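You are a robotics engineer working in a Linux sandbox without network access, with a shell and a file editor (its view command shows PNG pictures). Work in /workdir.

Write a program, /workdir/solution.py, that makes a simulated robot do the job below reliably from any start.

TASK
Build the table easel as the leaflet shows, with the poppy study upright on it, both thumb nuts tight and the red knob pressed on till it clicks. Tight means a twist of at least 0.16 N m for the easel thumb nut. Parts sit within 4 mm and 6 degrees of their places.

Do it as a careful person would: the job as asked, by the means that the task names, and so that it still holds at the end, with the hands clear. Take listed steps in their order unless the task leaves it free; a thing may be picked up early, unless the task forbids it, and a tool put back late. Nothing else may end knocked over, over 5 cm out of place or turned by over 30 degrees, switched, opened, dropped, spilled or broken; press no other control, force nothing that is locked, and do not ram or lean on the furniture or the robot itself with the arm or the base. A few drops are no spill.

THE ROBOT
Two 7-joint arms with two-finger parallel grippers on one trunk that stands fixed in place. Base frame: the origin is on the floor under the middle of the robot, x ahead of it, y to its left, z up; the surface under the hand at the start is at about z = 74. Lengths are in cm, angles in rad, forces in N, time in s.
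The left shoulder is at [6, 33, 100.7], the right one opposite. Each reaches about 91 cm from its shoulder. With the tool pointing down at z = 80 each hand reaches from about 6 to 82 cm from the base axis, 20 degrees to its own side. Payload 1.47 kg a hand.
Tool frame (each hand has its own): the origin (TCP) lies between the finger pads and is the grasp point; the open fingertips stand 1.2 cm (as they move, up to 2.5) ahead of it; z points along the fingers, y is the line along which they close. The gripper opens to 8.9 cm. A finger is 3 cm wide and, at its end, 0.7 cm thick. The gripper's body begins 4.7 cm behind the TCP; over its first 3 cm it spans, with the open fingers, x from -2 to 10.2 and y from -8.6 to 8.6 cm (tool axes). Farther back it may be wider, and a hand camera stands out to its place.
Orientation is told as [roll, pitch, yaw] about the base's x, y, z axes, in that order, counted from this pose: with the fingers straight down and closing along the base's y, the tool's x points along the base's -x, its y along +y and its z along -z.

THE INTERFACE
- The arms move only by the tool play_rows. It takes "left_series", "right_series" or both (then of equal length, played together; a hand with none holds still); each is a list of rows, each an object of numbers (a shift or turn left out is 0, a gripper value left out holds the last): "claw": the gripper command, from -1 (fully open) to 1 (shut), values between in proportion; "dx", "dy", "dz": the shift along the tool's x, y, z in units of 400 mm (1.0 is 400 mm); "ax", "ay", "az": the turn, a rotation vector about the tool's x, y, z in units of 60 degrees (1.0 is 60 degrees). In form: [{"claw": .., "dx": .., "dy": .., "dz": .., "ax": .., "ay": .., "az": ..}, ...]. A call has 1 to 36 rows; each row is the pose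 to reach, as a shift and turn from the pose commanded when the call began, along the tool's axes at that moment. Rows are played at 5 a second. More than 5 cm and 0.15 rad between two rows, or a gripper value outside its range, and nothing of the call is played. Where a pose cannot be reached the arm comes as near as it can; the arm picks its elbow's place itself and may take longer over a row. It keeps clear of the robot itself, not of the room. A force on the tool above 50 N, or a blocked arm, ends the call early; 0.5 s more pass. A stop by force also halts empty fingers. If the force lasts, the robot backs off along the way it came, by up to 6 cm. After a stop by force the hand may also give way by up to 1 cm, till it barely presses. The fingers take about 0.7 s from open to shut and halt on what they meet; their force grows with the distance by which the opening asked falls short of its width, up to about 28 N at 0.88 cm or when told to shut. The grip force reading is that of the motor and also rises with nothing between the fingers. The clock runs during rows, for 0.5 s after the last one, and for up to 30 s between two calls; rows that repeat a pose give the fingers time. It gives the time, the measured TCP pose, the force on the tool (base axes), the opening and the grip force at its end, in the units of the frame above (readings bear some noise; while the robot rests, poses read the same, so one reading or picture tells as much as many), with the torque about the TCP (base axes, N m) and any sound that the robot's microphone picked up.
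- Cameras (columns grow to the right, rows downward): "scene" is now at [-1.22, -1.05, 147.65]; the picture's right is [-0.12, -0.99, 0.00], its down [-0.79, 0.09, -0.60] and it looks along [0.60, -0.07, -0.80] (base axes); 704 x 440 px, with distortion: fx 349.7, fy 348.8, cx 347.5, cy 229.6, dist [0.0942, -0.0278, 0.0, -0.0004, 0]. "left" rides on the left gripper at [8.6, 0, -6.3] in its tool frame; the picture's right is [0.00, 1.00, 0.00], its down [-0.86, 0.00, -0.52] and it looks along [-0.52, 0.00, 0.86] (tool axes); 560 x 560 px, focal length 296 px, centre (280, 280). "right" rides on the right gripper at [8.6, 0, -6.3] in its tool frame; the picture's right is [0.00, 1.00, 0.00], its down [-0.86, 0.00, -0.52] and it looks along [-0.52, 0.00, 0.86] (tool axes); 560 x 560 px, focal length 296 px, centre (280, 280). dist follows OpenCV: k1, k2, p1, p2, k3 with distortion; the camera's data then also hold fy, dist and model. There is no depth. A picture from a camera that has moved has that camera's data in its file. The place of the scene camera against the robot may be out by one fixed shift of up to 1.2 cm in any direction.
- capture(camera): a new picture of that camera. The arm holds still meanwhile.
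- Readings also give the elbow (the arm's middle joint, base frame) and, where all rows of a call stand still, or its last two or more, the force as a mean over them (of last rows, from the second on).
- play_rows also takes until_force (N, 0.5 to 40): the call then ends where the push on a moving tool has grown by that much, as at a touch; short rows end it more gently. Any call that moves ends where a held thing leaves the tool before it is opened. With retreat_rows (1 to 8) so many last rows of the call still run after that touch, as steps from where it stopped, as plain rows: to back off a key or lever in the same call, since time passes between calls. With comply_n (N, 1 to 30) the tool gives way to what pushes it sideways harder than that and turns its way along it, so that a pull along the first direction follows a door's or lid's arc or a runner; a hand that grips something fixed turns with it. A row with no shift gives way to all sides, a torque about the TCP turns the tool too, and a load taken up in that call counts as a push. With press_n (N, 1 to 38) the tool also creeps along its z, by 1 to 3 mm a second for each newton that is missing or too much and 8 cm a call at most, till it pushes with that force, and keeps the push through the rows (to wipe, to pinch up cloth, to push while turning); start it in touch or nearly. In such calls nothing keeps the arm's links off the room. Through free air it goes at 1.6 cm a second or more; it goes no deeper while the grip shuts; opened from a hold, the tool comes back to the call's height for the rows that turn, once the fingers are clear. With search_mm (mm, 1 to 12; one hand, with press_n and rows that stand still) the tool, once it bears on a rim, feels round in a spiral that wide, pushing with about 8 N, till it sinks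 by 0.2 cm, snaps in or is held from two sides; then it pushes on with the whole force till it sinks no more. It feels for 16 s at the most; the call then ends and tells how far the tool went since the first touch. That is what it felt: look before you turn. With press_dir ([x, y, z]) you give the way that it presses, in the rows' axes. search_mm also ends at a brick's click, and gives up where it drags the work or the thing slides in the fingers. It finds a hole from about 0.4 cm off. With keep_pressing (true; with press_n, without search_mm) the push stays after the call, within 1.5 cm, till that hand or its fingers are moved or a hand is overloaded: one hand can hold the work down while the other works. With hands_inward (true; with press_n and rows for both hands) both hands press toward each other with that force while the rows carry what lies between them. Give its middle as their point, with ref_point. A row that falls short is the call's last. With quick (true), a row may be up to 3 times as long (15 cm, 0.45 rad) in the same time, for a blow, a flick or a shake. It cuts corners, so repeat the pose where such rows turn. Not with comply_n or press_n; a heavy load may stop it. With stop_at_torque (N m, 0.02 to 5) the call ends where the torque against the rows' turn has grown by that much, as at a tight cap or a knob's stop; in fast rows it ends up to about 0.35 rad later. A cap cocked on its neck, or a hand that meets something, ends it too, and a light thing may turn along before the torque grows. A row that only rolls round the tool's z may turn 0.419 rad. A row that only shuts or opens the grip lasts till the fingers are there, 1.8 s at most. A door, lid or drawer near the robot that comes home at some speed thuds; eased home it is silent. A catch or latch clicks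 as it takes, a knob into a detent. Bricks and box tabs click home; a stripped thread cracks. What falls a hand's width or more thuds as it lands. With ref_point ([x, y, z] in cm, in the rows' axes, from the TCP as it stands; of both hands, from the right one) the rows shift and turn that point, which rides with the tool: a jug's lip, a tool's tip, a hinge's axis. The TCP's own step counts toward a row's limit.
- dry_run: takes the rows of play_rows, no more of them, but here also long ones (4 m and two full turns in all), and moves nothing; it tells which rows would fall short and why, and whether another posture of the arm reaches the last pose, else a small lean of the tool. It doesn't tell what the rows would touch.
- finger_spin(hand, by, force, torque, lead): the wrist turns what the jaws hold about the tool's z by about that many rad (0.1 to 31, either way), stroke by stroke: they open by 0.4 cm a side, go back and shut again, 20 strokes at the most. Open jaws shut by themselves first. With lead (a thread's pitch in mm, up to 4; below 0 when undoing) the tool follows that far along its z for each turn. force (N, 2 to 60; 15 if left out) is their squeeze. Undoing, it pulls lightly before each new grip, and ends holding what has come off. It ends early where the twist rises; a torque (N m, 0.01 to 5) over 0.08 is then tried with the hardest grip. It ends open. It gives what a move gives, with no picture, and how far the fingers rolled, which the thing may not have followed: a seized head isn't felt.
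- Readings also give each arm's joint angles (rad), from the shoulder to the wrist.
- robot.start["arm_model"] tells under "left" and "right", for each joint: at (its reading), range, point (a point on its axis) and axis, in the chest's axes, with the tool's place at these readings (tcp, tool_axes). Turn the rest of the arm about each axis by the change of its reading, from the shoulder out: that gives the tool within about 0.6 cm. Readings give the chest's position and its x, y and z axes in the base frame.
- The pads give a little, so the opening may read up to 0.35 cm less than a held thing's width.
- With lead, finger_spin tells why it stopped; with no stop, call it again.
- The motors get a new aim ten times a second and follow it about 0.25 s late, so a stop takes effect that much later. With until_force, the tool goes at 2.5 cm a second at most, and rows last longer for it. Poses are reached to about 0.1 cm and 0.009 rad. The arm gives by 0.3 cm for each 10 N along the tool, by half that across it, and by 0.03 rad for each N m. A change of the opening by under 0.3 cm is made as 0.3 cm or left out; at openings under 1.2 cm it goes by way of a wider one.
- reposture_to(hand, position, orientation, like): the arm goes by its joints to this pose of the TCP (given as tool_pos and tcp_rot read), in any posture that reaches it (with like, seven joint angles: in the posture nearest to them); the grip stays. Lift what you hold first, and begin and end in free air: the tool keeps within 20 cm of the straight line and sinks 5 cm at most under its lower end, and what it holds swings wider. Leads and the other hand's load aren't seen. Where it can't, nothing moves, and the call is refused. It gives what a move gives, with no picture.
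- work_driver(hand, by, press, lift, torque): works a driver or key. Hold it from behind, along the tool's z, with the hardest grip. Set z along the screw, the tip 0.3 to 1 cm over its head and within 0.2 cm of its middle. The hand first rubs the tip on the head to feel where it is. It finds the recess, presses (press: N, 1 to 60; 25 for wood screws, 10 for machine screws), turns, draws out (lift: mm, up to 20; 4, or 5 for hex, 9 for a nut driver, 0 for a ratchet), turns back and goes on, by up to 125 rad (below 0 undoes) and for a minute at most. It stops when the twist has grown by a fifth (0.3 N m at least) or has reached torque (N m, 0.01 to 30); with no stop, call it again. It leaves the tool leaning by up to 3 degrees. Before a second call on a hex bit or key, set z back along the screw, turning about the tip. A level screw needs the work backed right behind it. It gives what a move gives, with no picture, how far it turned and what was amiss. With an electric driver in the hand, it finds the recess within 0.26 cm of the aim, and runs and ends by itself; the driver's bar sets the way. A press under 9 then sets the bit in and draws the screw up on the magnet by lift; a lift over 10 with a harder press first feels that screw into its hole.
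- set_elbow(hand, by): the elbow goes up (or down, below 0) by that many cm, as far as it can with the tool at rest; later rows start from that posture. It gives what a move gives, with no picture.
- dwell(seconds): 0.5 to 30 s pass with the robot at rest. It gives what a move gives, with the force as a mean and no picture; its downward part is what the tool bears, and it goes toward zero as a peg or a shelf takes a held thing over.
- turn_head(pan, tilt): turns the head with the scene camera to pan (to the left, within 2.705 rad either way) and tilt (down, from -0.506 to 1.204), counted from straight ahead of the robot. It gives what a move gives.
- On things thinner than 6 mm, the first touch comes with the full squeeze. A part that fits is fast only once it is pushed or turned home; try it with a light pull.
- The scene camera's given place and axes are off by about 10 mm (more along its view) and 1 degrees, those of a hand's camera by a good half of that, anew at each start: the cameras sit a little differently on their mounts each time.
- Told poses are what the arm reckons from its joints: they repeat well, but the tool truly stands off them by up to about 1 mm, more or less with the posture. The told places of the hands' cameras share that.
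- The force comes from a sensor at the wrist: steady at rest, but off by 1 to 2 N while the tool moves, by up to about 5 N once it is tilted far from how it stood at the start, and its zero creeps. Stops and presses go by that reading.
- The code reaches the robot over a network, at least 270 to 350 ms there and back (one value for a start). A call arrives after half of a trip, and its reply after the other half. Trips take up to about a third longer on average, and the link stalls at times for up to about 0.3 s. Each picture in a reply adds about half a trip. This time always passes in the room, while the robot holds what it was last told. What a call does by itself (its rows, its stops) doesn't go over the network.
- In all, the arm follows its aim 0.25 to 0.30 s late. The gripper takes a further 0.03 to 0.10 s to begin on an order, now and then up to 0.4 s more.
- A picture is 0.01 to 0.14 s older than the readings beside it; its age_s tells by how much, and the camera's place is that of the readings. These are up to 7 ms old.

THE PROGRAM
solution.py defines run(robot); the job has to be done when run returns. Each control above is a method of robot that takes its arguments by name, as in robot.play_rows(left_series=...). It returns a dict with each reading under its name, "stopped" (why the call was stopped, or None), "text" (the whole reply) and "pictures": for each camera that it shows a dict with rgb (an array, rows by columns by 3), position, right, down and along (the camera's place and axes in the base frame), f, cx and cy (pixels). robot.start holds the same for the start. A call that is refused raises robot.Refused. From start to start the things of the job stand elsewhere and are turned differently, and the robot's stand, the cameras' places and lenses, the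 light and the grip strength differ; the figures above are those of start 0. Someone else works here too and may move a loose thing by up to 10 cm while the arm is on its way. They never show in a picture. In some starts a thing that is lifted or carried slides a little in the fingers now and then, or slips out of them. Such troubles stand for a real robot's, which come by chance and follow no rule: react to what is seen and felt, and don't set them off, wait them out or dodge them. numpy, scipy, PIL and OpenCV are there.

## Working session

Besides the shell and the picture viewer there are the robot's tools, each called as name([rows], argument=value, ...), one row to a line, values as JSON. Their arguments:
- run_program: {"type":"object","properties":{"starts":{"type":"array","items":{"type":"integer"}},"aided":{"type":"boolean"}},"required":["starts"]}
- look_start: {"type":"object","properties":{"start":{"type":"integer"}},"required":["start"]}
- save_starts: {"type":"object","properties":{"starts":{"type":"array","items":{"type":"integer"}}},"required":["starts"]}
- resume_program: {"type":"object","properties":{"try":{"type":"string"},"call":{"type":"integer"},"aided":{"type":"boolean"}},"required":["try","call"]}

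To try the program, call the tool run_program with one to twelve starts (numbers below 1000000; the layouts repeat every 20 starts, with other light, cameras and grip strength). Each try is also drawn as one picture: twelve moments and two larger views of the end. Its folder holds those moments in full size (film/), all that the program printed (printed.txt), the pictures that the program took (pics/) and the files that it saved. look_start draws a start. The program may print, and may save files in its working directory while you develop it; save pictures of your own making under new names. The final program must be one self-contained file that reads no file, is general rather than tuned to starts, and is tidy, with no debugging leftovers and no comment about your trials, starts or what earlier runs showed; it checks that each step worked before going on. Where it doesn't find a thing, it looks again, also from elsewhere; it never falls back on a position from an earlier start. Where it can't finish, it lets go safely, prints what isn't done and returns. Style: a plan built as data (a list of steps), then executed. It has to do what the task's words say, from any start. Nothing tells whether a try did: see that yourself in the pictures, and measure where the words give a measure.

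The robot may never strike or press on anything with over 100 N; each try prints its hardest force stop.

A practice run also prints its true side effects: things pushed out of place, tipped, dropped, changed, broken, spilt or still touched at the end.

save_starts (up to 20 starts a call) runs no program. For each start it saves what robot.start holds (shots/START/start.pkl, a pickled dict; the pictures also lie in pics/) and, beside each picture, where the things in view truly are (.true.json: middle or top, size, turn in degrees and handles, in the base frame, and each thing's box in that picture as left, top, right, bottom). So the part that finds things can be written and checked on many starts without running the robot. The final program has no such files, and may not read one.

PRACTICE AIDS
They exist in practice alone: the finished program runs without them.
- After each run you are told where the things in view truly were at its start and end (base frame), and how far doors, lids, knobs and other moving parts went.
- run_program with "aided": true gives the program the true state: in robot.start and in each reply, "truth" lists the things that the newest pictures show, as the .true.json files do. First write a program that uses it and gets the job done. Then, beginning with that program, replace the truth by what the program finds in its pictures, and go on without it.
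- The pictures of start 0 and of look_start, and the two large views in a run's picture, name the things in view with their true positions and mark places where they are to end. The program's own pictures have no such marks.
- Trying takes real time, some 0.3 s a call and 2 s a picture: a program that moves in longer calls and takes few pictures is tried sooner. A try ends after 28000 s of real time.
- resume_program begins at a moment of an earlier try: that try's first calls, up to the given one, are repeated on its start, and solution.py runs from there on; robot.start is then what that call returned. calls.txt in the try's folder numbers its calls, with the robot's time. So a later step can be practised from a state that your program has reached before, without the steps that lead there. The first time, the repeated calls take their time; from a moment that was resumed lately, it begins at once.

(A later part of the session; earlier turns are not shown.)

```bash
cd /workdir && cat src/g_scene.py
```

```text
# ---------------------------------------------------------------------------- the scene

class Chart:
    """Pictures laid onto level planes over the table: rows along x, columns along y. It counts the
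    pictures that see each cell and those that show a colour there. The known boxes hide cells;
    of them, those that are alike may show that colour themselves."""
    CELL, ORIGIN, SIZE = 0.3, np.array([12.0, -78.0]), (340, 430)

    def __init__(self, views, colour, heights, known, alike=None):
        total = np.zeros((len(heights), *self.SIZE, 2), np.float32)
        rows, columns = np.indices(self.SIZE, np.float32, sparse=True)
        for view in views:
            clear = view.clear_of(view.robot + known)
            shown = view.shows(colour) * (clear if alike is None else view.clear_of(view.robot + alike))
            layers = np.float32(np.dstack([shown, clear | shown]))
            lens = np.array([[view.f, 0, view.centre[0]], [0, view.f, view.centre[1]], [0, 0, 1]])
            for level, height in zip(total, heights):
                warp = lens @ inv(view.T)[:3] @ [[0, self.CELL, self.ORIGIN[0]],
                                                 [self.CELL, 0, self.ORIGIN[1]],
                                                 [0, 0, TABLE + height], [0, 0, 1]]
                ahead = warp[2, 0] * columns + warp[2, 2] > -warp[2, 1] * rows
                cv2.accumulate(cv2.warpPerspective(layers, warp, self.SIZE[::-1],
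                                                   flags=cv2.INTER_LINEAR | cv2.WARP_INVERSE_MAP),
                               level, np.uint8(ahead))
        self.hits, self.sights = total[..., 0], total[..., 1]
        self.seen = self.sights[0] > 0.5
        self.share = self.hits[0] / (self.sights[0] + 0.2)

    @classmethod
    def cells(cls, points):
        return np.int32(np.round((np.asarray(points)[..., :2] - cls.ORIGIN) / cls.CELL))

    @classmethod
    def stamp(cls, boxes, reach):
        """The boxes' footprint, in a square of cells about the origin."""
        mask = np.zeros((2 * reach + 1,) * 2, np.uint8)
        for corners in boxes.corners():
            points = np.int32(np.round((corners[:, 1::-1] / cls.CELL + reach) * 8))
            cv2.fillConvexPoly(mask, cv2.convexHull(points), 1, shift=3)
        return mask

    def matches(self, boxes, turn_of_symmetry, allowed, count):
        """The likeliest poses of a footprint that has this colour inside and another round it."""
        radius = np.linalg.norm(boxes.corners()[..., :2], axis=2).max()
        yaws = np.arange(0, turn_of_symmetry, max(min(0.9 / radius, 0.26), 0.08))
        scores, stamps = [], [self.stamp(boxes.at(turn(Z, yaw)), int(radius / self.CELL) + 6)
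                              for yaw in yaws]
        for inside in stamps:
            rim = (cv2.dilate(inside, np.ones((9, 9))) - cv2.dilate(inside, np.ones((3, 3))))
            scores.append(cv2.filter2D(self.share, -1, np.float32(inside / inside.sum()
                                                                  - rim / rim.sum())))
        best, which = np.max(scores, 0) * allowed, np.argmax(scores, 0)
        found = []
        while len(found) < count and best.max() > max([0.2] + [0.6 * f[1] for f in found]):
            cell = np.unravel_index(best.argmax(), best.shape)
            x, y = self.ORIGIN + self.CELL * np.array(cell)
            found.append((shift(x, y, TABLE) @ turn(Z, yaws[which[cell]]), best[cell]))
            taken = np.argwhere(ndimage.binary_dilation(stamps[which[cell]], iterations=4))
            taken = np.clip(taken + cell - len(stamps[0]) // 2, 0, np.array(self.SIZE) - 1)
            best[tuple(taken.T)] = 0
        return found


class Cloud:
    """The room over the table, rated for holding an unknown thing of some colour."""
    HEIGHTS = np.arange(0.3, 27, 0.6)
    SCALE = np.array([Chart.CELL, Chart.CELL, 0.6])
    ORIGIN = np.r_[Chart.ORIGIN, TABLE - 0.3]

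    def __init__(self, views, colour, known, alike, allowed):
        chart = Chart(views, colour, self.HEIGHTS, known, alike)
        share = np.moveaxis(chart.hits / (chart.sights + 0.7), 0, 2) ** 2 * allowed[..., None]
        self.share = np.pad(share, ((0, 0), (0, 0), (1, 0)), constant_values=-1)
        self.random = np.random.default_rng(2)

    def likeness(self, points, axes, middles):
        """How well the inner half of the points lies in the colour and the outer half beside it."""
        cells = np.rint((points @ axes.transpose(0, 2, 1) + middles[:, None] - self.ORIGIN) / self.SCALE)
        cells = np.clip(np.int32(cells), 0, np.array(self.share.shape) - 1)
        inner, outer = np.split(self.share[tuple(np.moveaxis(cells, 2, 0))], 2, 1)
        return inner.mean(1) - np.maximum(outer, 0).mean(1) - 0.004 * (middles[:, 2] - TABLE)

    def matches(self, kind, count):
        """The likeliest distinct poses of a kind of thing, each with its likeness."""
        random, body, n = self.random, kind.shape.body, 1200
        points = kind.middle + (kind.half + 1.3) * random.uniform(-1, 1, (6000, 3))
        outside = (abs((points[:, None, None] - body.middle[:, None]) @ body.axes)[:, :, 0]
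                   - body.half).max(2).min(1)
        inner, outer = points[outside < 0][:70], points[(outside > 0.5) & (outside < 1.3)]
        points = np.vstack([inner, outer[:len(inner)]]) - kind.middle
        cells = np.argwhere(self.share > max(0.4 * self.share.max(), 0.1))
        if not len(cells):
            return []
        weight = self.share[tuple(cells.T)] ** 3 * np.exp(-cells[:, 2] / 20.0)
        middles = self.ORIGIN + self.SCALE * random.choice(cells, n, p=weight / weight.sum())
        axes = Rotation.from_quat(random.normal(size=(n, 4))).as_matrix()
        score = self.likeness(points, axes, middles)
        for k, size in enumerate(np.geomspace(1.5, 0.12, 70)):
            turns = Rotation.from_rotvec(random.normal(size=middles.shape) * size * 1.5 * kind.swing)
            tried = axes @ turns.as_matrix(), middles + random.normal(size=middles.shape) * size / 2
            new = self.likeness(points, *tried)
            better = new > score
            axes[better], middles[better], score[better] = tried[0][better], tried[1][better], new[better]
            order = np.argsort(-score)[:n if k < 30 else 300]
            axes, middles, score = axes[order], middles[order], score[order]
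        found = []
        for R, middle, likeness in zip(axes, middles, score):
            T = pose(middle, R) @ pose(-kind.middle)
            if (len(found) < count and likeness > 0.6 * score[0]
                    and not any(kind.like(T, other, 1.2, 0.5) for other, _ in found)):
                found.append((T, np.sqrt(max(likeness, 0))))
        return found


class Thing:
    """One thing. Its guess is the pose of a pivot on its carrier (a hand, the base or, with
    None, the room), and the offset leads from that pivot to the thing's own frame."""
    LIFT = 8 * Z

    def __init__(self, kind):
        self.kind, self.shape = kind, kind.shape
        self.carrier, self.guess, self.offset = None, None, SAME
        self.level = True         # whether it is known to lie level
        self.exit = self.LIFT     # the way by which it comes free
        self.seat = None
        self.misses = collections.Counter()

    @property
    def chain(self):
        return (self.carrier.chain if self.carrier else []) + [self.guess, self.offset]

    @property
    def local(self):
        return self.guess.T @ self.offset

    @property
    def T(self):
        return resolve(self.chain)[0]

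    def set(self, local, carrier=None, pivot=None, level=True):
        """Without a pivot it gets one under its middle if it lies level, else one at its middle."""
        if pivot is None and level:
            boxes = self.shape.body.at(local)
            pivot = shift(*boxes.middle[0, :2], (boxes.middle - boxes.extent())[:, 2].min())
        elif pivot is None:
            pivot = local @ pose(self.kind.middle)
        self.carrier, self.guess, self.offset = carrier, Guess(pivot), inv(pivot) @ local
        self.level, self.exit = level, self.LIFT

    def doubt(self, wide=1.0):
        """Opens the guess to a new fit, as far as the thing can have moved where it is."""
        if isinstance(self.carrier, Arm):
            self.guess.doubt((0.1 * wide, 0.07, 0.08 * wide), (0.012, 0.012 * wide, 0.012), 0)
        elif self.carrier:
            self.guess.doubt((0.05 * wide, 0.05 * wide, 0.08 * wide), 0.022, 0.8)
        elif self.level:
            self.guess.doubt((0.15 * wide, 0.15 * wide, 0.04),
                             (0.003, 0.003, 0.4 * wide * min(self.kind.swing.min(), 0.2)),
                             (1, 1, 0, 0, 0, 1))
        else:
            self.guess.doubt(0.08 * wide, 0.2 * wide * self.kind.swing)


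class Scene:
    """What is known about the table and the things on it."""
    STOCK = ("base", "leaflet", "stand", "study", "tray", "pin", "pin", "washer", "washer", "ledge",
             "rail", "upright", "upright", "mast", "clamp", "brace", "brace", "pot", "beaker",
             "knob", "nut", "nut")
    SURE = 0.72    # the share of a thing's edges that leaves no doubt about it

    def __init__(self):
        self.things = [Thing(KINDS[name]) for name in self.STOCK]
        self.base = self.things[0]
        self.top = np.ones(Chart.SIZE, bool)
        self.bare = np.zeros(Chart.SIZE, bool)
        self.near_edge = 15.0

    def room(self):
        """The table, the wall behind it, the clutter on its far left and the side wall."""
        edge = self.near_edge
        return Boxes.of(((edge - 1, -78, 60), (120, 130, TABLE)),
                        ((edge + 70, -99, 60), (130, 130, 200)),
                        ((edge + 35, 50, 60), (120, 130, 102)), ((-50, -140, 60), (130, -90, 200)))

    def loose(self):
        """The parts that are not yet built in."""
        return [t for t in self.known() if t.kind.grips and t is not self.base and not t.carrier]

    def movable(self):
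        """The loose parts that need no holder to stand in."""
        return [t for t in self.loose() if not self.slots(t.kind)]

    def slots(self, kind):
        """The poses in which holders take a kind of part."""
        return [holder.T @ offset for holder in self.known()
                for name, offset in HOLDERS.get(holder.kind.name, []) if name == kind.name]

    def riders(self):
        return [t for t in self.things if t.carrier is self.base]

    def every(self, name):
        return [t for t in self.things if t.kind.name == name]

    def known(self, without=()):
        return [t for t in self.things if t.guess and t not in without and t.carrier not in without]

    def boxes(self, without=(), which="hull"):
        return Boxes.join(getattr(t.shape, which).at(t.T) for t in self.known(without))

    def sightings(self, thing, views):
        cores = Boxes.join(t.shape.core.at(t.T) for t in self.known() if t is not thing)
        return [Sighting(view, thing.shape, thing.chain, view.robot + cores) for view in views]

    def measure(self, views, things, earlier=(), adjust=True):
        """Fits the things to the views and to earlier sightings of them, and gives the new
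        sightings of each. A thing that they do not bear out is sought within wider bounds.
        Between several views the hands' poses are adjusted as well."""
        drifts = list({view.drift: None for view in views + [s.view for s in earlier]})
        drifts = drifts * (adjust and len(drifts) > 1)
        guesses, bounds, results = [t.guess for t in things] + drifts, np.ones(len(things)), []
        before = [g.T for g in guesses]
        for _ in range(3):
            for guess, T in zip(guesses, before):
                guess.T = T
            for thing, wide in zip(things, bounds):
                thing.doubt(wide)
            for drift in drifts:
                drift.doubt(*DRIFT, 0)
            seen = [self.sightings(thing, views) for thing in things]
            rough = [(v.drift, 4 * v.drift.cov) for v in views if v.drift in drifts]
            fit(sum(seen, list(earlier)), guesses, rough + [(t.guess, t.guess.cov) for t in things[::-1]])
            LOG("measured", [(t.kind.name, [len(x) for x in s], round(support(s), 2)) for t, s in zip(things, seen)], bounds.max(), SHOW(views, sum(seen, [])))
            shares = np.array([support(s) if in_view(s) else self.SURE for s in seen])
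            results.append((shares.sum() - 0.06 * np.log(bounds).sum(), seen, [g.T for g in guesses]))
            if shares.min() >= self.SURE:
                break
            bounds = bounds * np.where(shares < self.SURE, 3, 1)
        _, seen, poses = max(results, key=lambda result: result[0])
        for guess, T in zip(guesses, poses):
            guess.T = T
        return seen

    def confirms(self, views, thing):
        """Measures one thing; if the views do not bear it out, its guess stays as it was."""
        before = thing.guess.T
        seen = self.measure(views, [thing], adjust=False)[0]
        if support(seen) > (0.55 if gap(before, thing.guess.T)[0] < 0.7 else 0.68):
            return True
        thing.guess.T = before
        return False

    def chart_table(self, views):
        """Finds the table top and the room on it that nothing unknown takes up."""
        chart = Chart(views, "table", [0], self.boxes().grown(0.5))
        bare = chart.share > 0.35
        rows = np.flatnonzero(bare.sum(1) > 0.5 * chart.seen.sum(1) + 20)
        self.near_edge = Chart.ORIGIN[0] + Chart.CELL * rows[0]
        depth = slice(rows[0], rows[0] + int(70 / Chart.CELL))
        columns = np.flatnonzero(bare[depth].sum(0) > 0.4 * chart.seen[depth].sum(0) + 10)
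        self.top = np.zeros(Chart.SIZE, bool)
        self.top[depth, columns[0]:columns[-1] + 1] = True
        self.bare = self.top & ndimage.binary_closing(bare | ~chart.seen, iterations=2)

    def footprints(self, thing, rest, views):
        """Rough level poses of a thing, each with its likeness, among no other known things."""
        kind = thing.kind
        if kind.name == "leaflet":
            x, y = np.indices(Chart.SIZE) * Chart.CELL + Chart.ORIGIN[:, None, None]
            behind = (abs(x - self.base.T[0, 3] - 16) < 12) & (abs(y - self.base.T[1, 3]) < 20)
            askew = turn(Z, -PI / 2 - 0.3)
            foot = Boxes.of(((-21, 0, 0), (21, 3, 1))).at(askew)
            return [(T @ askew @ inv(rest), 1.0) for T, _ in
                    Chart(views, kind.colour, [0], Boxes()).matches(foot, 0.61, behind, 1)]
        boxes = kind.shape.body.at(rest)
        height = (boxes.middle + boxes.extent())[:, 2].max()
        chart = Chart(views, kind.colour, [0.6 * height], self.boxes([thing]).grown(0.3))
        if kind.axis is not None and abs(rest[2, :3] @ kind.axis) > 0.9:
            return chart.matches(boxes, 0.01, self.top, 3)
        spins = 2 if boxes.extent()[:, :2].max() > 2.4 else 8
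        return [(T @ turn(Z, 2 * PI * k / spins), likeness)
                for T, likeness in chart.matches(boxes, PI, self.top, 3) for k in range(spins)]

    def lying(self, thing, views, rests, wide=1.0):
        """Guesses for a thing that lies on the table: (guess, offset, likeness, whether level)."""
        for rest in rests:
            size = thing.shape.body.at(rest).extent().max(0)[:2]
            for T, likeness in self.footprints(thing, rest, views):
                yield (Guess(T, (*wide * (0.4 + 0.03 * size), 0.02),
                             (0.002, 0.002, min(wide * 0.5 / size.max(), 0.2))), rest, likeness, True)

    def tumbled(self, thing, views):
        """The same for a thing that may lie anyhow, also on other things."""
        kind = thing.kind
        alike = Boxes.join(t.shape.hull.at(t.T) for t in self.known([thing])
                           if t.kind.colour in (kind.colour, "white"))
        cloud = Cloud(views, kind.colour, self.boxes([thing]).grown(0.3), alike.grown(0.3), self.top)
        for T, likeness in cloud.matches(kind, 20):
            for axes in (T[:3, :3], kind.settled(T)):
                if axes is not None:
                    middle = pose(moved(T, kind.middle), axes)
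                    yield Guess(middle, 0.4, kind.swing), pose(-kind.middle), likeness, False

    def find(self, thing, views, anyhow=False, least=0.0):
        """Looks for a thing all over the table, lying in its usual way or anyhow. It is taken as
        found if enough speaks for it, and at least the given share of its edges."""
        kind, cores, found = thing.kind, self.boxes([thing], "core"), [(0.0, 0.0, None)]
        group = [(kind.shape, SAME)] + [(KINDS[name].shape, offset)
                                        for name, offset in HOLDERS.get(kind.name, [])]

        def rate(guess, offset, likeness, level):
            seen = [Sighting(view, shape, [guess, offset @ place], view.robot + cores)
                    for view in views for shape, place in group]
            spread = guess.cov / 4
            fit(seen, [guess], [(guess, guess.cov)] + [(guess, spread)] * (not level))
            score = support(seen) + 0.6 * likeness + 0.4 * (marked(seen) - 0.5)
            LOG("     ", kind.name, guess.T[:3, 3], (guess.T @ offset)[2, :3], level, likeness, support(seen), marked(seen), sum(map(len, seen)))
            return score - 0.05 * (not level), support(seen), (guess.T @ offset, level)

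        rests = kind.rests if anyhow else kind.rests[:1]
        sources = [self.lying(thing, views, rests), self.lying(thing, views, rests[:1], 2.5)]
        for source in sources + [self.tumbled(thing, views)] * (anyhow and thing is not self.base):
            found += itertools.starmap(rate, source)
            score, share, place = max(found, key=lambda entry: entry[0])
            if score > 0.95 and share > self.SURE + 0.08 * anyhow:
                break
        if score < 0.95 or share < least:
            return False
        thing.set(place[0], level=place[1])
        return True

    def calibrate(self, views):
        """Finds the base and, from its several views, how the cameras sit on the hands."""
        mounts = list({view.mount: None for view in views})
        start, best = [(m.T, m.cov) for m in mounts], (0.75, None, None)
        wide = Guess(cm=0.9, rad=(0.012, 0.012, 0.04)).cov
        for T, _ in self.footprints(self.base, SAME, views)[:2]:
            for mount, (M, cov) in zip(mounts, start):
                mount.T, mount.home, mount.cov = M, M, cov
            self.base.guess = Guess(T, (1, 1, 0.02), (0.001, 0.001, 0.06))
            seen = [s for s in self.sightings(self.base, views) if len(s) > 40]
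            slack = [Guess(cm=0.06, rad=0.002) for _ in seen]
            for s, guess in zip(seen, slack):
                s.chain = s.chain + [guess]
            fit(seen, [self.base.guess] + mounts + slack, [(guess, wide) for guess in slack])
            LOG("base", support(seen), [round(support([s]), 2) for s in seen])
            best = max(best, (support(seen), self.base.guess, [m.T for m in mounts]),
                       key=lambda entry: entry[0])
        _, self.base.guess, fitted = best
        for k, mount in enumerate(mounts):
            mount.T, mount.cov = (fitted[k], start[k][1] / 9) if fitted else start[k]
            mount.home = mount.T
        return fitted is not None

    def refine(self, views):
        """Adjusts the cameras and the larger wooden things to each other."""
        things = [t for t in self.known() if t.kind.colour in ("beech", "walnut") and t.level]
        for thing in things:
            thing.guess.doubt((0.2, 0.2, 0.01), (0.001, 0.001, 0.02))
        links = {link: None for view in views for link in (view.drift, view.mount)}
        fit([s for t in things for s in self.sightings(t, views)],
            [t.guess for t in things] + list(links), reaches=(2.5, 1.8))

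    def take_stock(self, views, anyhow):
        """Looks for every thing whose place is not known."""
        for thing in self.things:
            if not thing.guess and self.find(thing, views, anyhow):
                for name, offset in HOLDERS.get(thing.kind.name, []):
                    for rider in [t for t in self.every(name) if not t.guess][:1]:
                        rider.set(thing.T @ offset)

    def review(self, views, without):
        """Checks the things on the table against the views, and finds those that have moved."""
        for thing in self.known(without):
            if (not thing.carrier and thing.kind.name != "leaflet"
                    and in_view(self.sightings(thing, views)) and not self.confirms(views, thing)):
                LOG("review:", thing.kind.name, "is doubtful")
                self.find(thing, views, bool(thing.kind.grips), self.SURE)
```

```bash
cd /workdir && python3 - <<'E'
from ed import *
sub('src/g_scene.py','''        return [t for t in self.things if t.guess and t not in without and t.carrier not in without]''','''        """The things whose place is known, but for some and what rides on those."""
        return [t for t in self.things if t.guess and not {t, t.carrier or t} & set(without)]''')
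E
cat ed.py | head -20; python3 y3.py; cat fake.py; ./lg.sh 019_start42 "STEP base" 30; grep -E "^ *3[3-6] " runs/019_start42/dbg.txt | cut -c1-330
```

```text
def sub(f,a,b,n=1):
    f='/workdir/src/'+f if '/' not in f else f
    s=open(f).read(); assert s.count(a)>=1,(f,a); assert n!=1 or s.count(a)==1,('ambiguous',f,a); open(f,'w').write(s.replace(a,b))
def between(f,a,b,new):
    """replaces from the start of a up to (not including) b"""
    f='/workdir/src/'+f if '/' not in f else f
    s=open(f).read(); i=s.index(a); j=s.index(b,i+1) if b else len(s); open(f,'w').write(s[:i]+new+s[j:])
[ 2.2   3.18  3.5   3.5   3.5   3.5   3.5   2.42  1.3   0.1  -1.16 -1.77 -0.39  0.81  2.56  3.5   3.5   3.5   3.5   3.5 ] False
[[-0.04  -0.111  0.017  2.176  0.261  0.873 -1.111]
 [-0.432  0.107  0.029  2.301  0.295  0.731 -1.671]]
"""plans whole jobs against a kinematic stand-in for the robot, without pictures"""
from dev import *
import traceback
VERB=[0]; T0=[0.]
def LOG(*a):
    if VERB[0]>1 or VERB[0] and a[0] in('grasp','clearing','relay','base track','rehearsed','drag','seating','viewpoints','viewpoint failed:','====',"retire","TROUBLE"): print('   ',round(T0[0]),*[np.round(x,2).tolist() if isinstance(x,(float,np.ndarray,np.floating)) else x for x in a])
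def SHOW(*a): return ''
exec(compile(source(),'all.py','exec')); open('all.py','w').write(source())
class Fake:
    class Refused(Exception): pass
    def __init__(s,start):
        s.start=start; s.state={k:v for k,v in start.items() if k not in('pictures','text')}; s.state['stopped']=None; s.state['text']=''; s.state['heard']='snap'; s.t=0; s.L={k:Linkage(start,k) for k in('left','right')}; s.short=0
    def put(s,side,T,q):
        s.state[side+'_tool_pos']=T[:3,3].copy(); s.state[side+'_tcp_rot']=Rotation.from_matrix(T[:3,:3]@DOWN).as_euler('xyz'); s.state[side+'_joint angles']=q; T0[0]=s.t; return dict(s.state)
    def reposture_to(s,hand,position,orientation,like):
        s.t+=1.1+seconds(np.array(like),np.array(s.state[hand+'_joint angles']))
        return s.put(hand,pose(position,Rotation.from_euler('xyz',orientation).as_matrix()@DOWN),np.array(like))
    def play_rows(s,until_force=None,**k):
        side='left' if 'left_series' in k else 'right'; arm=s.b.arms[side=='right']; q=arm.joints[None]; rows=k[side+'_series']; s.t+=1+.2*len(rows)
        for r in rows:
            T=arm.aim@from_twist(np.array([r[c] for c in('dx','dy','dz','ax','ay','az')])*np.repeat([40,PI/3],3)); q,ok=s.L[side].follow(q,T[None])
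            if not ok[0]: s.short+=1; print('      row falls short',side,T[:3,3].round(1),q.round(2)); break
        if 'claw' in r: s.state[side+'_opening']=max(4.45*(1-r['claw']),s.width if r['claw']>.99 else 0)
        return s.put(side,T,q[0])
    def finger_spin(s,hand,**k): s.t+=150; return dict(s.state,stopped='torque asked for')
class FB(Builder):
    def look(s,*arms): s.robot.t+=.4*len(arms); return []
    def still_there(s,*a): return True
    def examine(s,*a): return True
    def grasp(s,thing,stance): s.robot.width=stance.grip.width; return super().grasp(thing,stance)
def job(n):
    r=Fake(load(n)); b=r.b=FB(r); b.robot=r; sc=b.scene; sc.measure=lambda views,things,*a,**k:[[] for t in things]; sc.confirms=lambda *a:True
    M,th,sc.bare,sc.top,sc.near_edge=pickle.load(open(f'v/scene{n}.pkl','rb'))
    for t,(name,T) in zip(sc.things,th): assert t.kind.name==name; t.set(T)
    sc.base.guess=Guess(sc.base.T); sc.base.offset=SAME
    t0=time.time(); events=[]
    sh=b.shift_thing
    def shift_thing(thing,*a): events.append(thing.kind.name); return sh(thing,*a)
    b.shift_thing=shift_thing
    dr=b.drag
    def drag(track): events.append('DRAG'); return dr(track)
    b.drag=drag
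    try:
        for step in PLAN: LOG('====',step.name); b.do(step)
        res='ok'
    except (Trouble,Impasse) as e:
        res=f'{step.name}: {e}'
        if VERB[0]: traceback.print_exc(limit=-3)
    print(n,res,'| site',np.round(b.site,2) if b.site is not None else None,'t',round(r.t),'cpu',round(time.time()-t0),'short',r.short,events,flush=True)
    return b
def plot(b,label=''):
    S=5; im=np.full((100*S,130*S,3),255,np.uint8); P=lambda c:np.int32(np.c_[(55-c[:,1])*S,(105-c[:,0])*S])
    ii,jj=np.nonzero(b.scene.bare); pts=P(np.c_[Chart.ORIGIN[0]+ii*.3,Chart.ORIGIN[1]+jj*.3]); ok=((pts>=0)&(pts<(130*S-2,100*S-2))).all(1)
    for d in((0,0),(0,1),(1,0),(1,1)): im[pts[ok,1]+d[0],pts[ok,0]+d[1]]=225
    for t in b.scene.known():
        for c in t.shape.hull.at(t.T).corners(): cv2.polylines(im,[cv2.convexHull(P(c))],True,(0,0,200) if t.carrier else (150,60,0),1,cv2.LINE_AA)
        if not t.carrier: cv2.putText(im,t.kind.name[:4],tuple(P(t.T[None,:3,3])[0]+(4,-4)),0,.35,(0,0,0),1)
    for a in b.arms:
        for c in a.boxes().corners(): cv2.polylines(im,[cv2.convexHull(P(c))],True,(0,170,0),1,cv2.LINE_AA)
    cv2.putText(im,label,(5,15),0,.5,(0,0,0),1); return im
if __name__=='__main__':
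    a=sys.argv[1:]; VERB[0]=a.count('-v'); a=[int(x) for x in a if x!='-v']
    for n in a or [n for n in range(20) if os.path.exists(f'v/scene{n}.pkl')]: b=job(n); cv2.imwrite(f'v/fk{n}.png',plot(b,str(n)))
 17 38.7 ==== STEP base
 17 38.7 rehearsed [51.5 -7. 0. ] 11.700 [0.6 0.5 0.8 0.8 1. 0.9 0.1 0.5 0.1 1. 1. 0.8 0.7 0.5 0.3 0.1 1.2 0.7]
 17 38.7 rehearsed [56.5 -7. 0. ] 11.700 [0.6 0.5 0.8 0.8 0.9 0.9 0.2 0.5 0.1 1. 1. 0.8 0.7 0.5 0.3 0.1 1.2 0.7]
 17 38.7 rehearsed [ 51.5 -13. 0. ] 11.600 [0.5 0.4 0.8 0.8 1.1 0.9 0.2 0.5 0.1 1. 1. 0.8 0.7 0.5 0.3 0.1 1.2 0.7]
 17 38.7 rehearsed [49. -7. 0.15] 11.300 [0.5 0.4 0.8 1. 0.9 0.9 0.2 0.4 0.1 1. 1. 0.7 0.7 0.5 0.3 0.1 1.2 0.7]
 17 38.7 base track 3.630 [[54.976 -9.007 -0.584] [49. -7. 0.15 ]]
 17 38.7 clearing ledge
 17 38.7 grasp ledge right 1 0.170 [42.879 -3.713 76.661]
 20 52.9 measured [[ledge [441] 0.940]] 1.000 #1
 20 52.9 off by [0.094 0.004]
 23 57.7 still there 483 0.944 #2
 26 61.9 measured [[ledge [444] 0.930]] 1.000 #3
 26 61.9 in hand [-0.016 0.052 -0.025 -0.007 -0.001 0.001]
 29 69.0 measured [[ledge [433] 0.960]] 1.000 #4
 29 69.0 in hand [-0.04 0.06 0.019 0.01 0.039 0.003]
 32 77.3 right play_rows TOUCH 10 [0.1 0.1 0. ] opening 5.080
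 34 79.8 grasp base right 4 0.090 [53.596 -2.531 78.007]
 36 83.1 right reposture_to stopped (right hand): the force on the tool passed its limit at 50 N (the readings are from after the stop); the commanded pose is now the mea
 36 83.1 TROUBLE the right arm was stopped on its way
 38 83.1 measured [[base [48 8] 0.350]] 1.000 #5
 38 83.1 measured [[base [46 8] 0.430]] 3.000 #6
 38 83.1 measured [[base [47 0] 0.980]] 9.000 #7
 38 83.1 base track 1.013 [[ 52.791 -10.715 -0.941] [ 49. -7. 0.15 ]]
 38 83.1 clearing brace
 38 83.1 TROUBLE no hand can get at the brace
 40 83.1 measured [[base [45 1] 0.930]] 1.000 #8
 40 83.1 base track 1.012 [[ 52.792 -10.693 -0.942] [ 49. -7. 0.15 ]]
 40 83.1 clearing brace
 40 83.1 TROUBLE no hand can get at the brace
 42 83.1 measured [[base [45 1] 0.930]] 1.000 #9
  33   78.7    right play_rows None force [ 0.4 -0.2  0. ] opening 6.520
  34   79.8    right play_rows None force [ 0.2 -0.2 -0.3] opening 6.520
  34   79.8 grasp base right 4 0.090 [53.596 -2.531 78.007]
  35   81.4    right play_rows None force [ 0.   0.1 -0.3] opening 8.880
  36   83.1    right reposture_to stopped (right hand): the force on the tool passed its limit at 50 N (the readings are from after the stop); the commanded pose is now the measured one force [ 0.1 -0.7 -0.9] opening 8.880
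  36   83.1 TROUBLE the right arm was stopped on its way
```

```bash
cd /workdir && grep -B1 "TROUBLE.*stopped on its way" runs/019_*/dbg.txt | grep reposture | sed 's/runs.019_start//; s/dbg.txt//; s/  */ /g' | cut -c1-260; grep -h refused runs/019_*/dbg.txt | cut -c12-150 | sort | uniq -c
```

```text
42/- 36 83.1 right reposture_to stopped (right hand): the force on the tool passed its limit at 50 N (the readings are from after the stop); the commanded pose is now the measured one force [ 0.1 -0.7 -0.9] opening 8.880
43/- 270 455.1 right reposture_to stopped (right hand): the arm was blocked (hand on something outside); the commanded pose is now the measured one force [ 0.4 -0.2 0.6] opening 8.890
46/- 346 608.9 right reposture_to stopped (right hand): the force on the tool passed its limit at 64 N (the readings are from after the stop); the commanded pose is now the measured one force [-0.6 1.8 -0.2] opening 8.840
46/- 360 629.8 right reposture_to stopped (right hand): the force on the tool passed its limit at 66 N (the readings are from after the stop); the commanded pose is now the measured one force [0. 1.3 1.6] opening 8.840
48/- 117 203.2 right reposture_to None force [-0.5 0.1 0.5] opening 8.890
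48/- 252 426.3 right reposture_to None force [-0.3 0.3 15.2] opening 3.850
48/- 258 433.8 right reposture_to None force [-0.4 0.2 15.9] opening 3.930
48/- 264 441.5 right reposture_to None force [-0.2 0.1 16.1] opening 3.850
48/- 270 449.8 right reposture_to None force [-0.4 0.3 16.6] opening 3.850
51/- 174 325.4 right reposture_to stopped (right hand): the arm was blocked (hand on something outside); the commanded pose is now the measured one force [-0.9 0.6 -0.1] opening 8.880
     40  refused reposture_to it found no way there; nothing moved
```

```bash
cd /workdir && for a in "43 left_pin 270" "46 left_pin 346" "46 left_pin 360" "48 left_upright 117" "51 right_brace 174"; do set -- $a; echo "== $a"; grep -E "STATE|STEP" runs/019_start$1/dbg.txt | awk -v n=$3 '$1<=n' | tail -1;  python3 y2.py 019_start$1 $2 $3 | cut -c1-140 | awk 'NR==1||NR%2==0'; done
```

```text
== 43 left_pin 270
 247  418.1 ==== STEP mast
[ 0.002 -0.265 -0.016  2.527  1.145  1.002 -2.435] [-0.246  0.525  0.082  2.037  1.182  1.286 -2.328] [-0.3   0.69  0.1   1.95  1.2   1.35 -
[ 45.7 -18.3  96.7] [ 0.2   0.77 -0.61] 0.0 [(8.2, 'upright'), (11.2, 'study'), (12.2, 'upright')]
[ 47.5 -18.5  95. ] [ 0.16  0.79 -0.6 ] 0.6 [(7.9, 'upright'), (8.3, 'study'), (10.0, 'upright')]
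[ 49.2 -18.8  93.1] [ 0.12  0.81 -0.58] 1.0 [(5.7, 'study'), (8.0, 'upright'), (8.5, 'upright')]
[ 50.7 -19.2  90.9] [ 0.08  0.83 -0.55] 1.1 [(2.9, 'study'), (8.3, 'upright'), (8.9, 'upright')]
[ 52.1 -19.6  88.6] [ 0.05  0.86 -0.51] 1.0 [(0.2, 'study'), (8.6, 'upright'), (9.3, 'upright')]
[ 53.4 -20.   86.1] [ 0.03  0.89 -0.46] 0.6 [(-1.1, 'study'), (6.8, 'pot'), (6.9, 'base')]
[ 54.4 -20.6  83.5] [ 0.01  0.92 -0.4 ] 0.0 [(-4.2, 'study'), (3.6, 'stand'), (4.0, 'base')]
== 46 left_pin 346
 323  571.9 ==== STEP mast
[-0.215  0.623  0.138  1.3    0.932  1.772 -0.503] [-0.026  0.387  0.077  2.026  1.244  1.141 -1.045] [-0.06  0.47  0.08  2.08  1.32  1.18 -
[ 61.1 -18.1 103.5] [-0.3   0.86 -0.42] 0.0 [(8.8, 'study'), (15.2, 'upright'), (16.6, 'upright')]
[ 61.1 -16.1 101.7] [-0.25  0.88 -0.4 ] 1.4 [(6.8, 'study'), (12.7, 'upright'), (13.9, 'upright')]
[ 60.9 -14.5  99.6] [-0.2  0.9 -0.4] 2.3 [(4.6, 'study'), (10.8, 'upright'), (10.9, 'upright')]
[ 60.4 -13.2  97.3] [-0.14  0.91 -0.4 ] 2.6 [(2.8, 'study'), (8.4, 'upright'), (10.0, 'upright')]
[ 59.5 -12.4  94.7] [-0.08  0.91 -0.41] 2.4 [(1.3, 'study'), (6.6, 'upright'), (9.1, 'upright')]
[ 58.2 -12.   92. ] [-0.03  0.9  -0.44] 1.5 [(-0.6, 'study'), (5.1, 'upright'), (7.6, 'upright')]
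[ 56.5 -12.1  89.1] [ 0.02  0.88 -0.48] 0.0 [(-0.7, 'study'), (5.5, 'upright'), (5.7, 'upright')]
== 46 left_pin 360
 323  571.9 ==== STEP mast
[-0.038  0.398  0.079  2.021  1.262  1.166 -1.061] [-0.007  0.503  0.068  1.838  1.037  1.187 -1.103] [-0.09  0.69  0.12  1.73  0.98  1.27 -
[ 56.5 -12.1  89.3] [ 0.02  0.89 -0.45] 0.0 [(-0.7, 'study'), (5.6, 'upright'), (5.7, 'upright')]
[ 56.8 -12.1  89. ] [-0.    0.88 -0.47] 0.1 [(-1.4, 'study'), (5.6, 'upright'), (5.7, 'upright')]
[ 57.1 -12.1  88.7] [-0.02  0.87 -0.49] 0.1 [(-1.9, 'study'), (5.6, 'upright'), (5.7, 'upright')]
[ 57.4 -12.2  88.5] [-0.05  0.86 -0.51] 0.1 [(-1.4, 'study'), (5.6, 'upright'), (5.7, 'stand')]
[ 57.7 -12.3  88.2] [-0.07  0.84 -0.53] 0.1 [(-0.8, 'study'), (5.6, 'stand'), (5.6, 'upright')]
[ 58.  -12.4  87.8] [-0.08  0.83 -0.55] 0.1 [(-0.5, 'study'), (5.5, 'stand'), (5.6, 'upright')]
[ 58.3 -12.5  87.5] [-0.1   0.81 -0.57] 0.0 [(-0.9, 'study'), (5.4, 'stand'), (5.6, 'upright')]
== 48 left_upright 117
 104  180.8 ==== STEP right brace
[-0.091  0.675  0.115  1.742  0.857  1.452 -1.667] [-0.171  0.918  0.155  1.37   0.995  1.452 -1.6  ] [-0.18  0.92  0.16  1.39  0.99  1.44 -
[ 52.4 -13.9  83.2] [-0.41  0.79 -0.47] 0.0 [(1.7, 'base'), (2.0, 'study'), (2.4, 'upright')]
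[ 54.5 -13.9  83.3] [-0.37  0.81 -0.46] 0.2 [(1.0, 'study'), (1.8, 'base'), (2.7, 'upright')]
[ 56.6 -14.1  83.4] [-0.34  0.83 -0.44] 0.4 [(-0.1, 'study'), (2.0, 'base'), (3.2, 'upright')]
[ 58.6 -14.3  83.5] [-0.3   0.85 -0.43] 0.4 [(-1.1, 'study'), (2.1, 'base'), (3.1, 'upright')]
[ 60.6 -14.6  83.7] [-0.27  0.87 -0.41] 0.4 [(-2.1, 'study'), (2.3, 'base'), (4.0, 'upright')]
[ 62.6 -14.9  83.8] [-0.23  0.89 -0.4 ] 0.2 [(-2.2, 'study'), (3.0, 'base'), (4.3, 'upright')]
[ 64.5 -15.4  84. ] [-0.2   0.9  -0.38] 0.0 [(-1.7, 'study'), (4.0, 'upright'), (4.4, 'base')]
== 51 right_brace 174
 161  302.0 ==== STEP left brace
[-0.469  0.723  0.122  1.093  0.433  0.937 -1.702] [-0.051  0.979  0.162  1.407  1.026  1.576 -1.847] [-0.03  1.01  0.16  1.42  1.06  1.63 -
[ 78.3 -54.6 100.6] [ 0.52  0.23 -0.82] 0.0 [(15.5, 'study'), (21.7, 'leaflet'), (23.1, 'stand')]
[ 77.4 -45.6  94.6] [ 0.37  0.42 -0.83] 4.1 [(7.4, 'study'), (14.5, 'leaflet'), (14.6, 'stand')]
[ 75.1 -36.6  89.8] [ 0.21  0.59 -0.78] 6.4 [(3.4, 'study'), (7.4, 'leaflet'), (10.6, 'stand')]
[ 71.6 -28.   86.2] [ 0.03  0.72 -0.7 ] 7.0 [(0.8, 'study'), (2.1, 'leaflet'), (7.9, 'stand')]
[ 67.3 -20.1  83.9] [-0.14  0.81 -0.57] 6.1 [(-0.2, 'study'), (1.8, 'leaflet'), (6.4, 'pot')]
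[ 62.4 -13.1  82.6] [-0.29  0.86 -0.41] 3.7 [(-1.0, 'study'), (2.0, 'base'), (4.0, 'pot')]
[57.3 -7.1 82.2] [-0.41  0.88 -0.24] 0.0 [(-3.2, 'study'), (0.8, 'base'), (2.0, 'upright')]
```

```bash
cd /workdir && sed -n '/STEP red knob/,$p' runs/019_start45/dbg.txt | sed 's/stopped in row \([0-9]*\) ([a-z]* hand): the force on the tool changed by as much as was asked;.* force \[/TOUCH \1 [/; s/  */ /g' | cut -c1-170 | head -110
```

```text
 535 1173.5 ==== STEP red knob
 535 1173.5 grasp knob right 0 0.180 [ 47.919 -47.09 77.243]
 536 1177.5 right reposture_to None force [ 0.2 -0.3 0.1] opening 8.830
 537 1177.5 measured [[knob [66] 0.890]] 1.000 #126
 537 1177.5 off by [0.066 0.000]
 538 1179.2 right play_rows None force [ 0.1 -0.4 -0.2] opening 3.560
 539 1182.1 right play_rows None force [ 0.5 -0.7 0. ] opening 3.560
 540 1182.1 still there 86 0.790 #127
 541 1183.8 right play_rows None force [ 0.4 -0.5 0. ] opening 2.170
 542 1185.5 right play_rows None force [ 0.6 -0.5 -0.4] opening 2.170
 543 1185.5 measured [[knob [79] 0.560]] 1.000 #128
 543 1185.5 measured [[knob [77] 0.770]] 3.000 #129
 543 1185.5 in hand [ 0.246 0.017 -0.234 -0.001 -0.04 0. ]
 543 1185.5 seating right 0.370 [0 0 3.600]
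 544 1188.4 left reposture_to None force [0.1 0.4 1.7] opening 8.870
 545 1191.1 right reposture_to None force [ 0.4 -0.4 -0.2] opening 2.170
 546 1192.9 right reposture_to None force [ 0.5 -0.5 -0.1] opening 2.170
 546 1192.9 viewpoints 166 31 [2.072 2.1 2.12 ]
 547 1195.5 left reposture_to None force [0.2 0.2 1.4] opening 8.870
 548 1195.5 refused reposture_to it found no way there; nothing moved
 549 1198.1 left reposture_to None force [0.3 0.8 1.4] opening 8.870
 550 1198.1 refused reposture_to it found no way there; nothing moved
 551 1200.2 left reposture_to None force [0.5 0.4 1.2] opening 8.870
 552 1201.8 left reposture_to None force [0.1 0.3 1.5] opening 8.870
 553 1203.4 left reposture_to None force [0.5 0.2 1.5] opening 8.870
 555 1203.4 measured [[knob [80 11] 0.700] [mast [49 90] 0.850] [base [190 73] 0.970]] 1.000 #130
 555 1203.4 measured [[knob [82 9] 0.690] [mast [49 90] 0.840] [base [190 73] 0.970]] 3.000 #131
 555 1203.4 measured [[knob [83 10] 0.680] [mast [49 90] 0.840] [base [190 73] 0.970]] 9.000 #132
 555 1203.4 in hand [ 0.051 0.035 -0.06 0.009 -0.002 0. ]
 555 1203.4 line up [[0.097 -0.152 2.947]] [0.012 0.001 0.003]
 556 1207.5 right play_rows None force [ 0.3 -0.7 0.4] opening 2.170
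 556 1207.5 pushed -0.470 of -0.450
 558 1207.5 measured [[knob [78 10] 0.660] [mast [29 85] 0.820] [base [190 73] 0.970]] 1.000 #133
 558 1207.5 measured [[knob [77 10] 0.680] [mast [29 85] 0.820] [base [191 73] 0.960]] 3.000 #134
 558 1207.5 measured [[knob [76 10] 0.610] [mast [29 85] 0.830] [base [191 73] 0.970]] 9.000 #135
 558 1207.5 in hand [ 0.045 0.015 -0.046 -0.001 -0.003 0. ]
 558 1207.5 line up [[0.031 0.053 0.431]] [-0.006 0.005 0.004]
 559 1210.8 right play_rows TOUCH 6 [ 0.3 -0.5 0.4] opening 2.170
 559 1210.8 pushed -0.430 of 0.600
 560 1211.9 right play_rows None force [ 0.4 -0.5 -0.1] opening 2.170
 561 1214.2 right play_rows TOUCH 8 [ 0.6 -0.5 0.5] opening 2.170
 561 1214.2 pushed -0.430 of 0.600
 562 1215.2 right play_rows None force [ 0.5 -0.6 -0.3] opening 2.170
 563 1217.8 right play_rows TOUCH 9 [ 0.3 -0.4 0.5] opening 2.170
 563 1217.8 pushed -0.420 of 0.600
 564 1219.0 right play_rows None force [ 0.8 -0.5 0.1] opening 2.170
 565 1221.6 right play_rows TOUCH 9 [ 0.4 -0.7 0.4] opening 2.170
 565 1221.6 pushed -0.460 of 0.600
 566 1222.7 right play_rows None force [ 0.6 -0.5 -0.2] opening 2.170
 567 1225.2 right play_rows TOUCH 9 [ 0.4 -0.7 0.6] opening 2.170
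 567 1225.2 pushed -0.440 of 0.600
 568 1226.2 right play_rows None force [ 0.3 -0.5 -0.3] opening 2.170
 569 1228.6 right play_rows TOUCH 7 [ 0.2 -0.6 0.6] opening 2.170
 569 1228.6 pushed -0.440 of 0.600
 570 1229.6 right play_rows None force [ 0.5 -0.5 -0.1] opening 2.170
 571 1232.2 right play_rows TOUCH 9 [ 0.2 -0.8 0.6] opening 2.170
 571 1232.2 pushed -0.440 of 0.600
 572 1233.2 right play_rows None force [ 0.6 -0.5 -0.2] opening 2.170
 573 1236.0 right play_rows TOUCH 10 [ 0.3 -0.6 0.6] opening 2.170
 573 1236.0 pushed -0.440 of 0.600
 574 1237.0 right play_rows None force [ 0.5 -0.4 -0.1] opening 2.170
 575 1239.7 right play_rows TOUCH 9 [ 0.3 -0.9 0.5] opening 2.170
 575 1239.7 pushed -0.450 of 0.600
 576 1240.7 right play_rows None force [ 0.4 -0.7 -0.2] opening 2.170
 577 1243.3 right play_rows TOUCH 9 [ 0.4 -0.8 0.4] opening 2.170
 577 1243.3 pushed -0.430 of 0.600
 578 1244.3 right play_rows None force [ 0.3 -0.6 -0.2] opening 2.170
 579 1247.0 right play_rows TOUCH 9 [ 0.3 -0.9 0.5] opening 2.170
 579 1247.0 pushed -0.420 of 0.600
 580 1248.0 right play_rows None force [ 0.4 -0.7 0. ] opening 2.170
 581 1250.7 right play_rows TOUCH 9 [ 0.3 -0.9 0.3] opening 2.170
 581 1250.7 pushed -0.410 of 0.600
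 582 1251.8 right play_rows None force [ 0.3 -0.7 -0.2] opening 2.170
 583 1254.4 right play_rows TOUCH 9 [ 0.3 -0.9 0.4] opening 2.170
 583 1254.4 pushed -0.410 of 0.600
 584 1255.4 right play_rows None force [ 0.6 -0.6 -0.2] opening 2.170
 585 1258.0 right play_rows TOUCH 9 [ 0.5 -0.8 0.5] opening 2.170
 585 1258.0 pushed -0.410 of 0.600
 586 1259.0 right play_rows None force [ 0.6 -0.8 -0.2] opening 2.170
 587 1261.7 right play_rows TOUCH 9 [ 0.4 -0.7 0.5] opening 2.170
 587 1261.7 pushed -0.420 of 0.600
 588 1262.7 right play_rows None force [ 0.4 -0.6 -0.3] opening 2.170
 589 1265.1 right play_rows TOUCH 8 [ 0.2 -0.6 0.3] opening 2.170
 589 1265.1 pushed -0.420 of 0.600
 590 1266.1 right play_rows None force [ 0.5 -0.5 -0.2] opening 2.170
 591 1268.7 right play_rows TOUCH 9 [ 0.6 -0.7 0.5] opening 2.170
 591 1268.7 pushed -0.410 of 0.600
 592 1269.8 right play_rows None force [ 0.6 -0.6 -0.2] opening 2.170
 593 1274.0 right play_rows TOUCH 17 [ 0.3 -0.6 0.9] opening 2.170
 593 1274.0 pushed 0.270 of 0.600
 594 1275.6 right play_rows None force [ 0.3 -0.7 -0.5] opening 2.170
 594 1275.6 pushed -0.430 of -0.450
 596 1275.6 measured [[knob [82 10] 0.700] [mast [24 87] 0.860] [base [191 68] 0.980]] 1.000 #136
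 596 1275.6 measured [[knob [79 10] 0.690] [mast [24 87] 0.850] [base [191 68] 0.980]] 3.000 #137
 596 1275.6 measured [[knob [79 11] 0.700] [mast [24 87] 0.850] [base [191 68] 0.980]] 9.000 #138
 596 1275.6 in hand [ 0.054 0.008 -0.056 -0.007 -0.003 0. ]
 596 1275.6 line up [[0.320 -0.037 0.428]] [-0.012 -0.001 -0.001]
 597 1278.2 right play_rows None force [ 0.5 -0.6 -0.2] opening 2.170
 597 1278.2 pushed -0.450 of -0.450
 599 1278.2 measured [[knob [79 11] 0.690] [mast [30 85] 0.850] [base [196 72] 0.970]] 1.000 #139
 599 1278.2 measured [[knob [77 10] 0.690] [mast [31 84] 0.850] [base [194 73] 0.970]] 3.000 #140
 599 1278.2 measured [[knob [77 10] 0.690] [mast [30 85] 0.850] [base [194 73] 0.970]] 9.000 #141
 599 1278.2 in hand [ 0.038 0.01 -0.039 -0.005 -0.002 0. ]
 599 1278.2 line up [[0.025 0.007 0.430]] [-0.001 -0.003 -0.002]
 600 1281.3 right play_rows TOUCH 5 [ 0.6 -0.5 0.3] opening 2.170
 600 1281.3 pushed -0.410 of 0.600
 601 1290.4 right play_rows stopped in row 1 (right hand): it sank and bears again, or is held from two sides; the commanded pose is now the measured one force [ 0.1 -0.6
 601 1290.4 felt [ 0.564 -0.067 -0.451]
 602 1294.0 right play_rows TOUCH 14 [-0.7 -1.3 0.7] opening 2.170
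 602 1294.0 pushed 0.450 of 2.500
```

```bash
cd /workdir && for s in 41 46 47; do sed -n '/STEP red knob/,/STEP water/p' runs/019_start$s/dbg.txt | sed 's/stopped in row \([0-9]*\) ([a-z]* hand): the force on the tool changed by as much as was asked;.* force \[/TOUCH \1 [/; s/  */ /g' | cut -c1-170 | sed -n '/line up/,$p' | grep -E "pushed|CLICK|TOUCH|seated|line up"; done; python3 - <<'E'
from dev import *
for s in range(40,52):
    print(s,[(e[0],e[3]['heard']) for e in log(f'runs/019_start{s}') if isinstance(e[3],dict) and e[3].get('heard')])
E
```

```text
 503 1127.8 line up [[-0.043 -0.149 2.770]] [ 0.001 -0.001 0.007]
 504 1131.0 pushed -0.440 of -0.450
 506 1131.0 line up [[-0.082 0.054 0.541]] [ 0. -0.001 -0.002]
 507 1136.0 pushed 0.550 of 0.600
 508 1139.6 right play_rows TOUCH 14 [ 0.2 -0.2 1. ] opening 2.170
 508 1139.6 pushed 0.670 of 2.500
 508 1139.6 CLICK [ 50.32 -7.54 101.68] [ 0.2 -0.2 1. ] snap
 513 1143.6 seated red knob [ 0.008 -0.01 0.062 0.002 0.003 -0. ] share 0.711 0.500 True
 515 1147.8 seated red knob [ 0.016 -0.001 0.075 -0.004 0.009 0. ] share 0.678 0.500 True
 516 1147.8 seated red knob [ 0.022 0.008 0.069 0.003 0.005 -0. ] share 0.698 0.500 True
 597 1301.7 line up [[0.030 -0.084 2.793]] [ 0.005 -0.01 -0.003]
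 598 1305.1 pushed -0.480 of -0.450
 600 1305.1 line up [[0.004 0.010 0.489]] [-0.006 0.005 -0.004]
 601 1309.8 pushed 0.600 of 0.600
 602 1313.8 left play_rows TOUCH 14 [-0.7 -0.3 0.1] opening 2.180
 602 1313.8 pushed 0.750 of 2.500
 602 1313.8 CLICK [ 54.13 -4.88 101.63] [-0.7 -0.3 0.1] snap
 607 1318.0 seated red knob [ 0.014 -0.028 0.1 0.007 0.021 -0. ] share 0.753 0.500 True
 532 1207.2 line up [[-0.104 -0.124 2.691]] [ 0.002 0.008 -0. ]
 533 1211.1 pushed -0.470 of -0.450
 535 1211.1 line up [[-0.050 -0.031 0.459]] [ 0. -0.004 -0. ]
 536 1216.2 pushed 0.580 of 0.600
 537 1219.8 right play_rows TOUCH 14 [1.1 1.3 1.1] opening 2.150
 537 1219.8 pushed 0.770 of 2.500
 537 1219.8 CLICK [ 54.48 -5.14 101.6 ] [1.1 1.3 1.1] snap
 542 1224.1 seated red knob [-0.002 0.04 0.065 -0.004 0.005 -0. ] share 0.680 0.500 True
 543 1224.1 seated red knob [-0.007 0.053 0.082 -0.004 0.009 -0. ] share 0.693 0.500 True
 544 1224.1 seated red knob [-0.002 0.062 0.075 -0.004 0.007 -0. ] share 0.665 0.500 True
40 []
41 [(508, 'snap')]
42 []
43 []
44 [(67, 'thud, thud')]
45 [(601, 'snap')]
46 [(602, 'snap')]
47 [(537, 'snap')]
48 []
49 [(381, 'thud, thud')]
50 []
51 []
```

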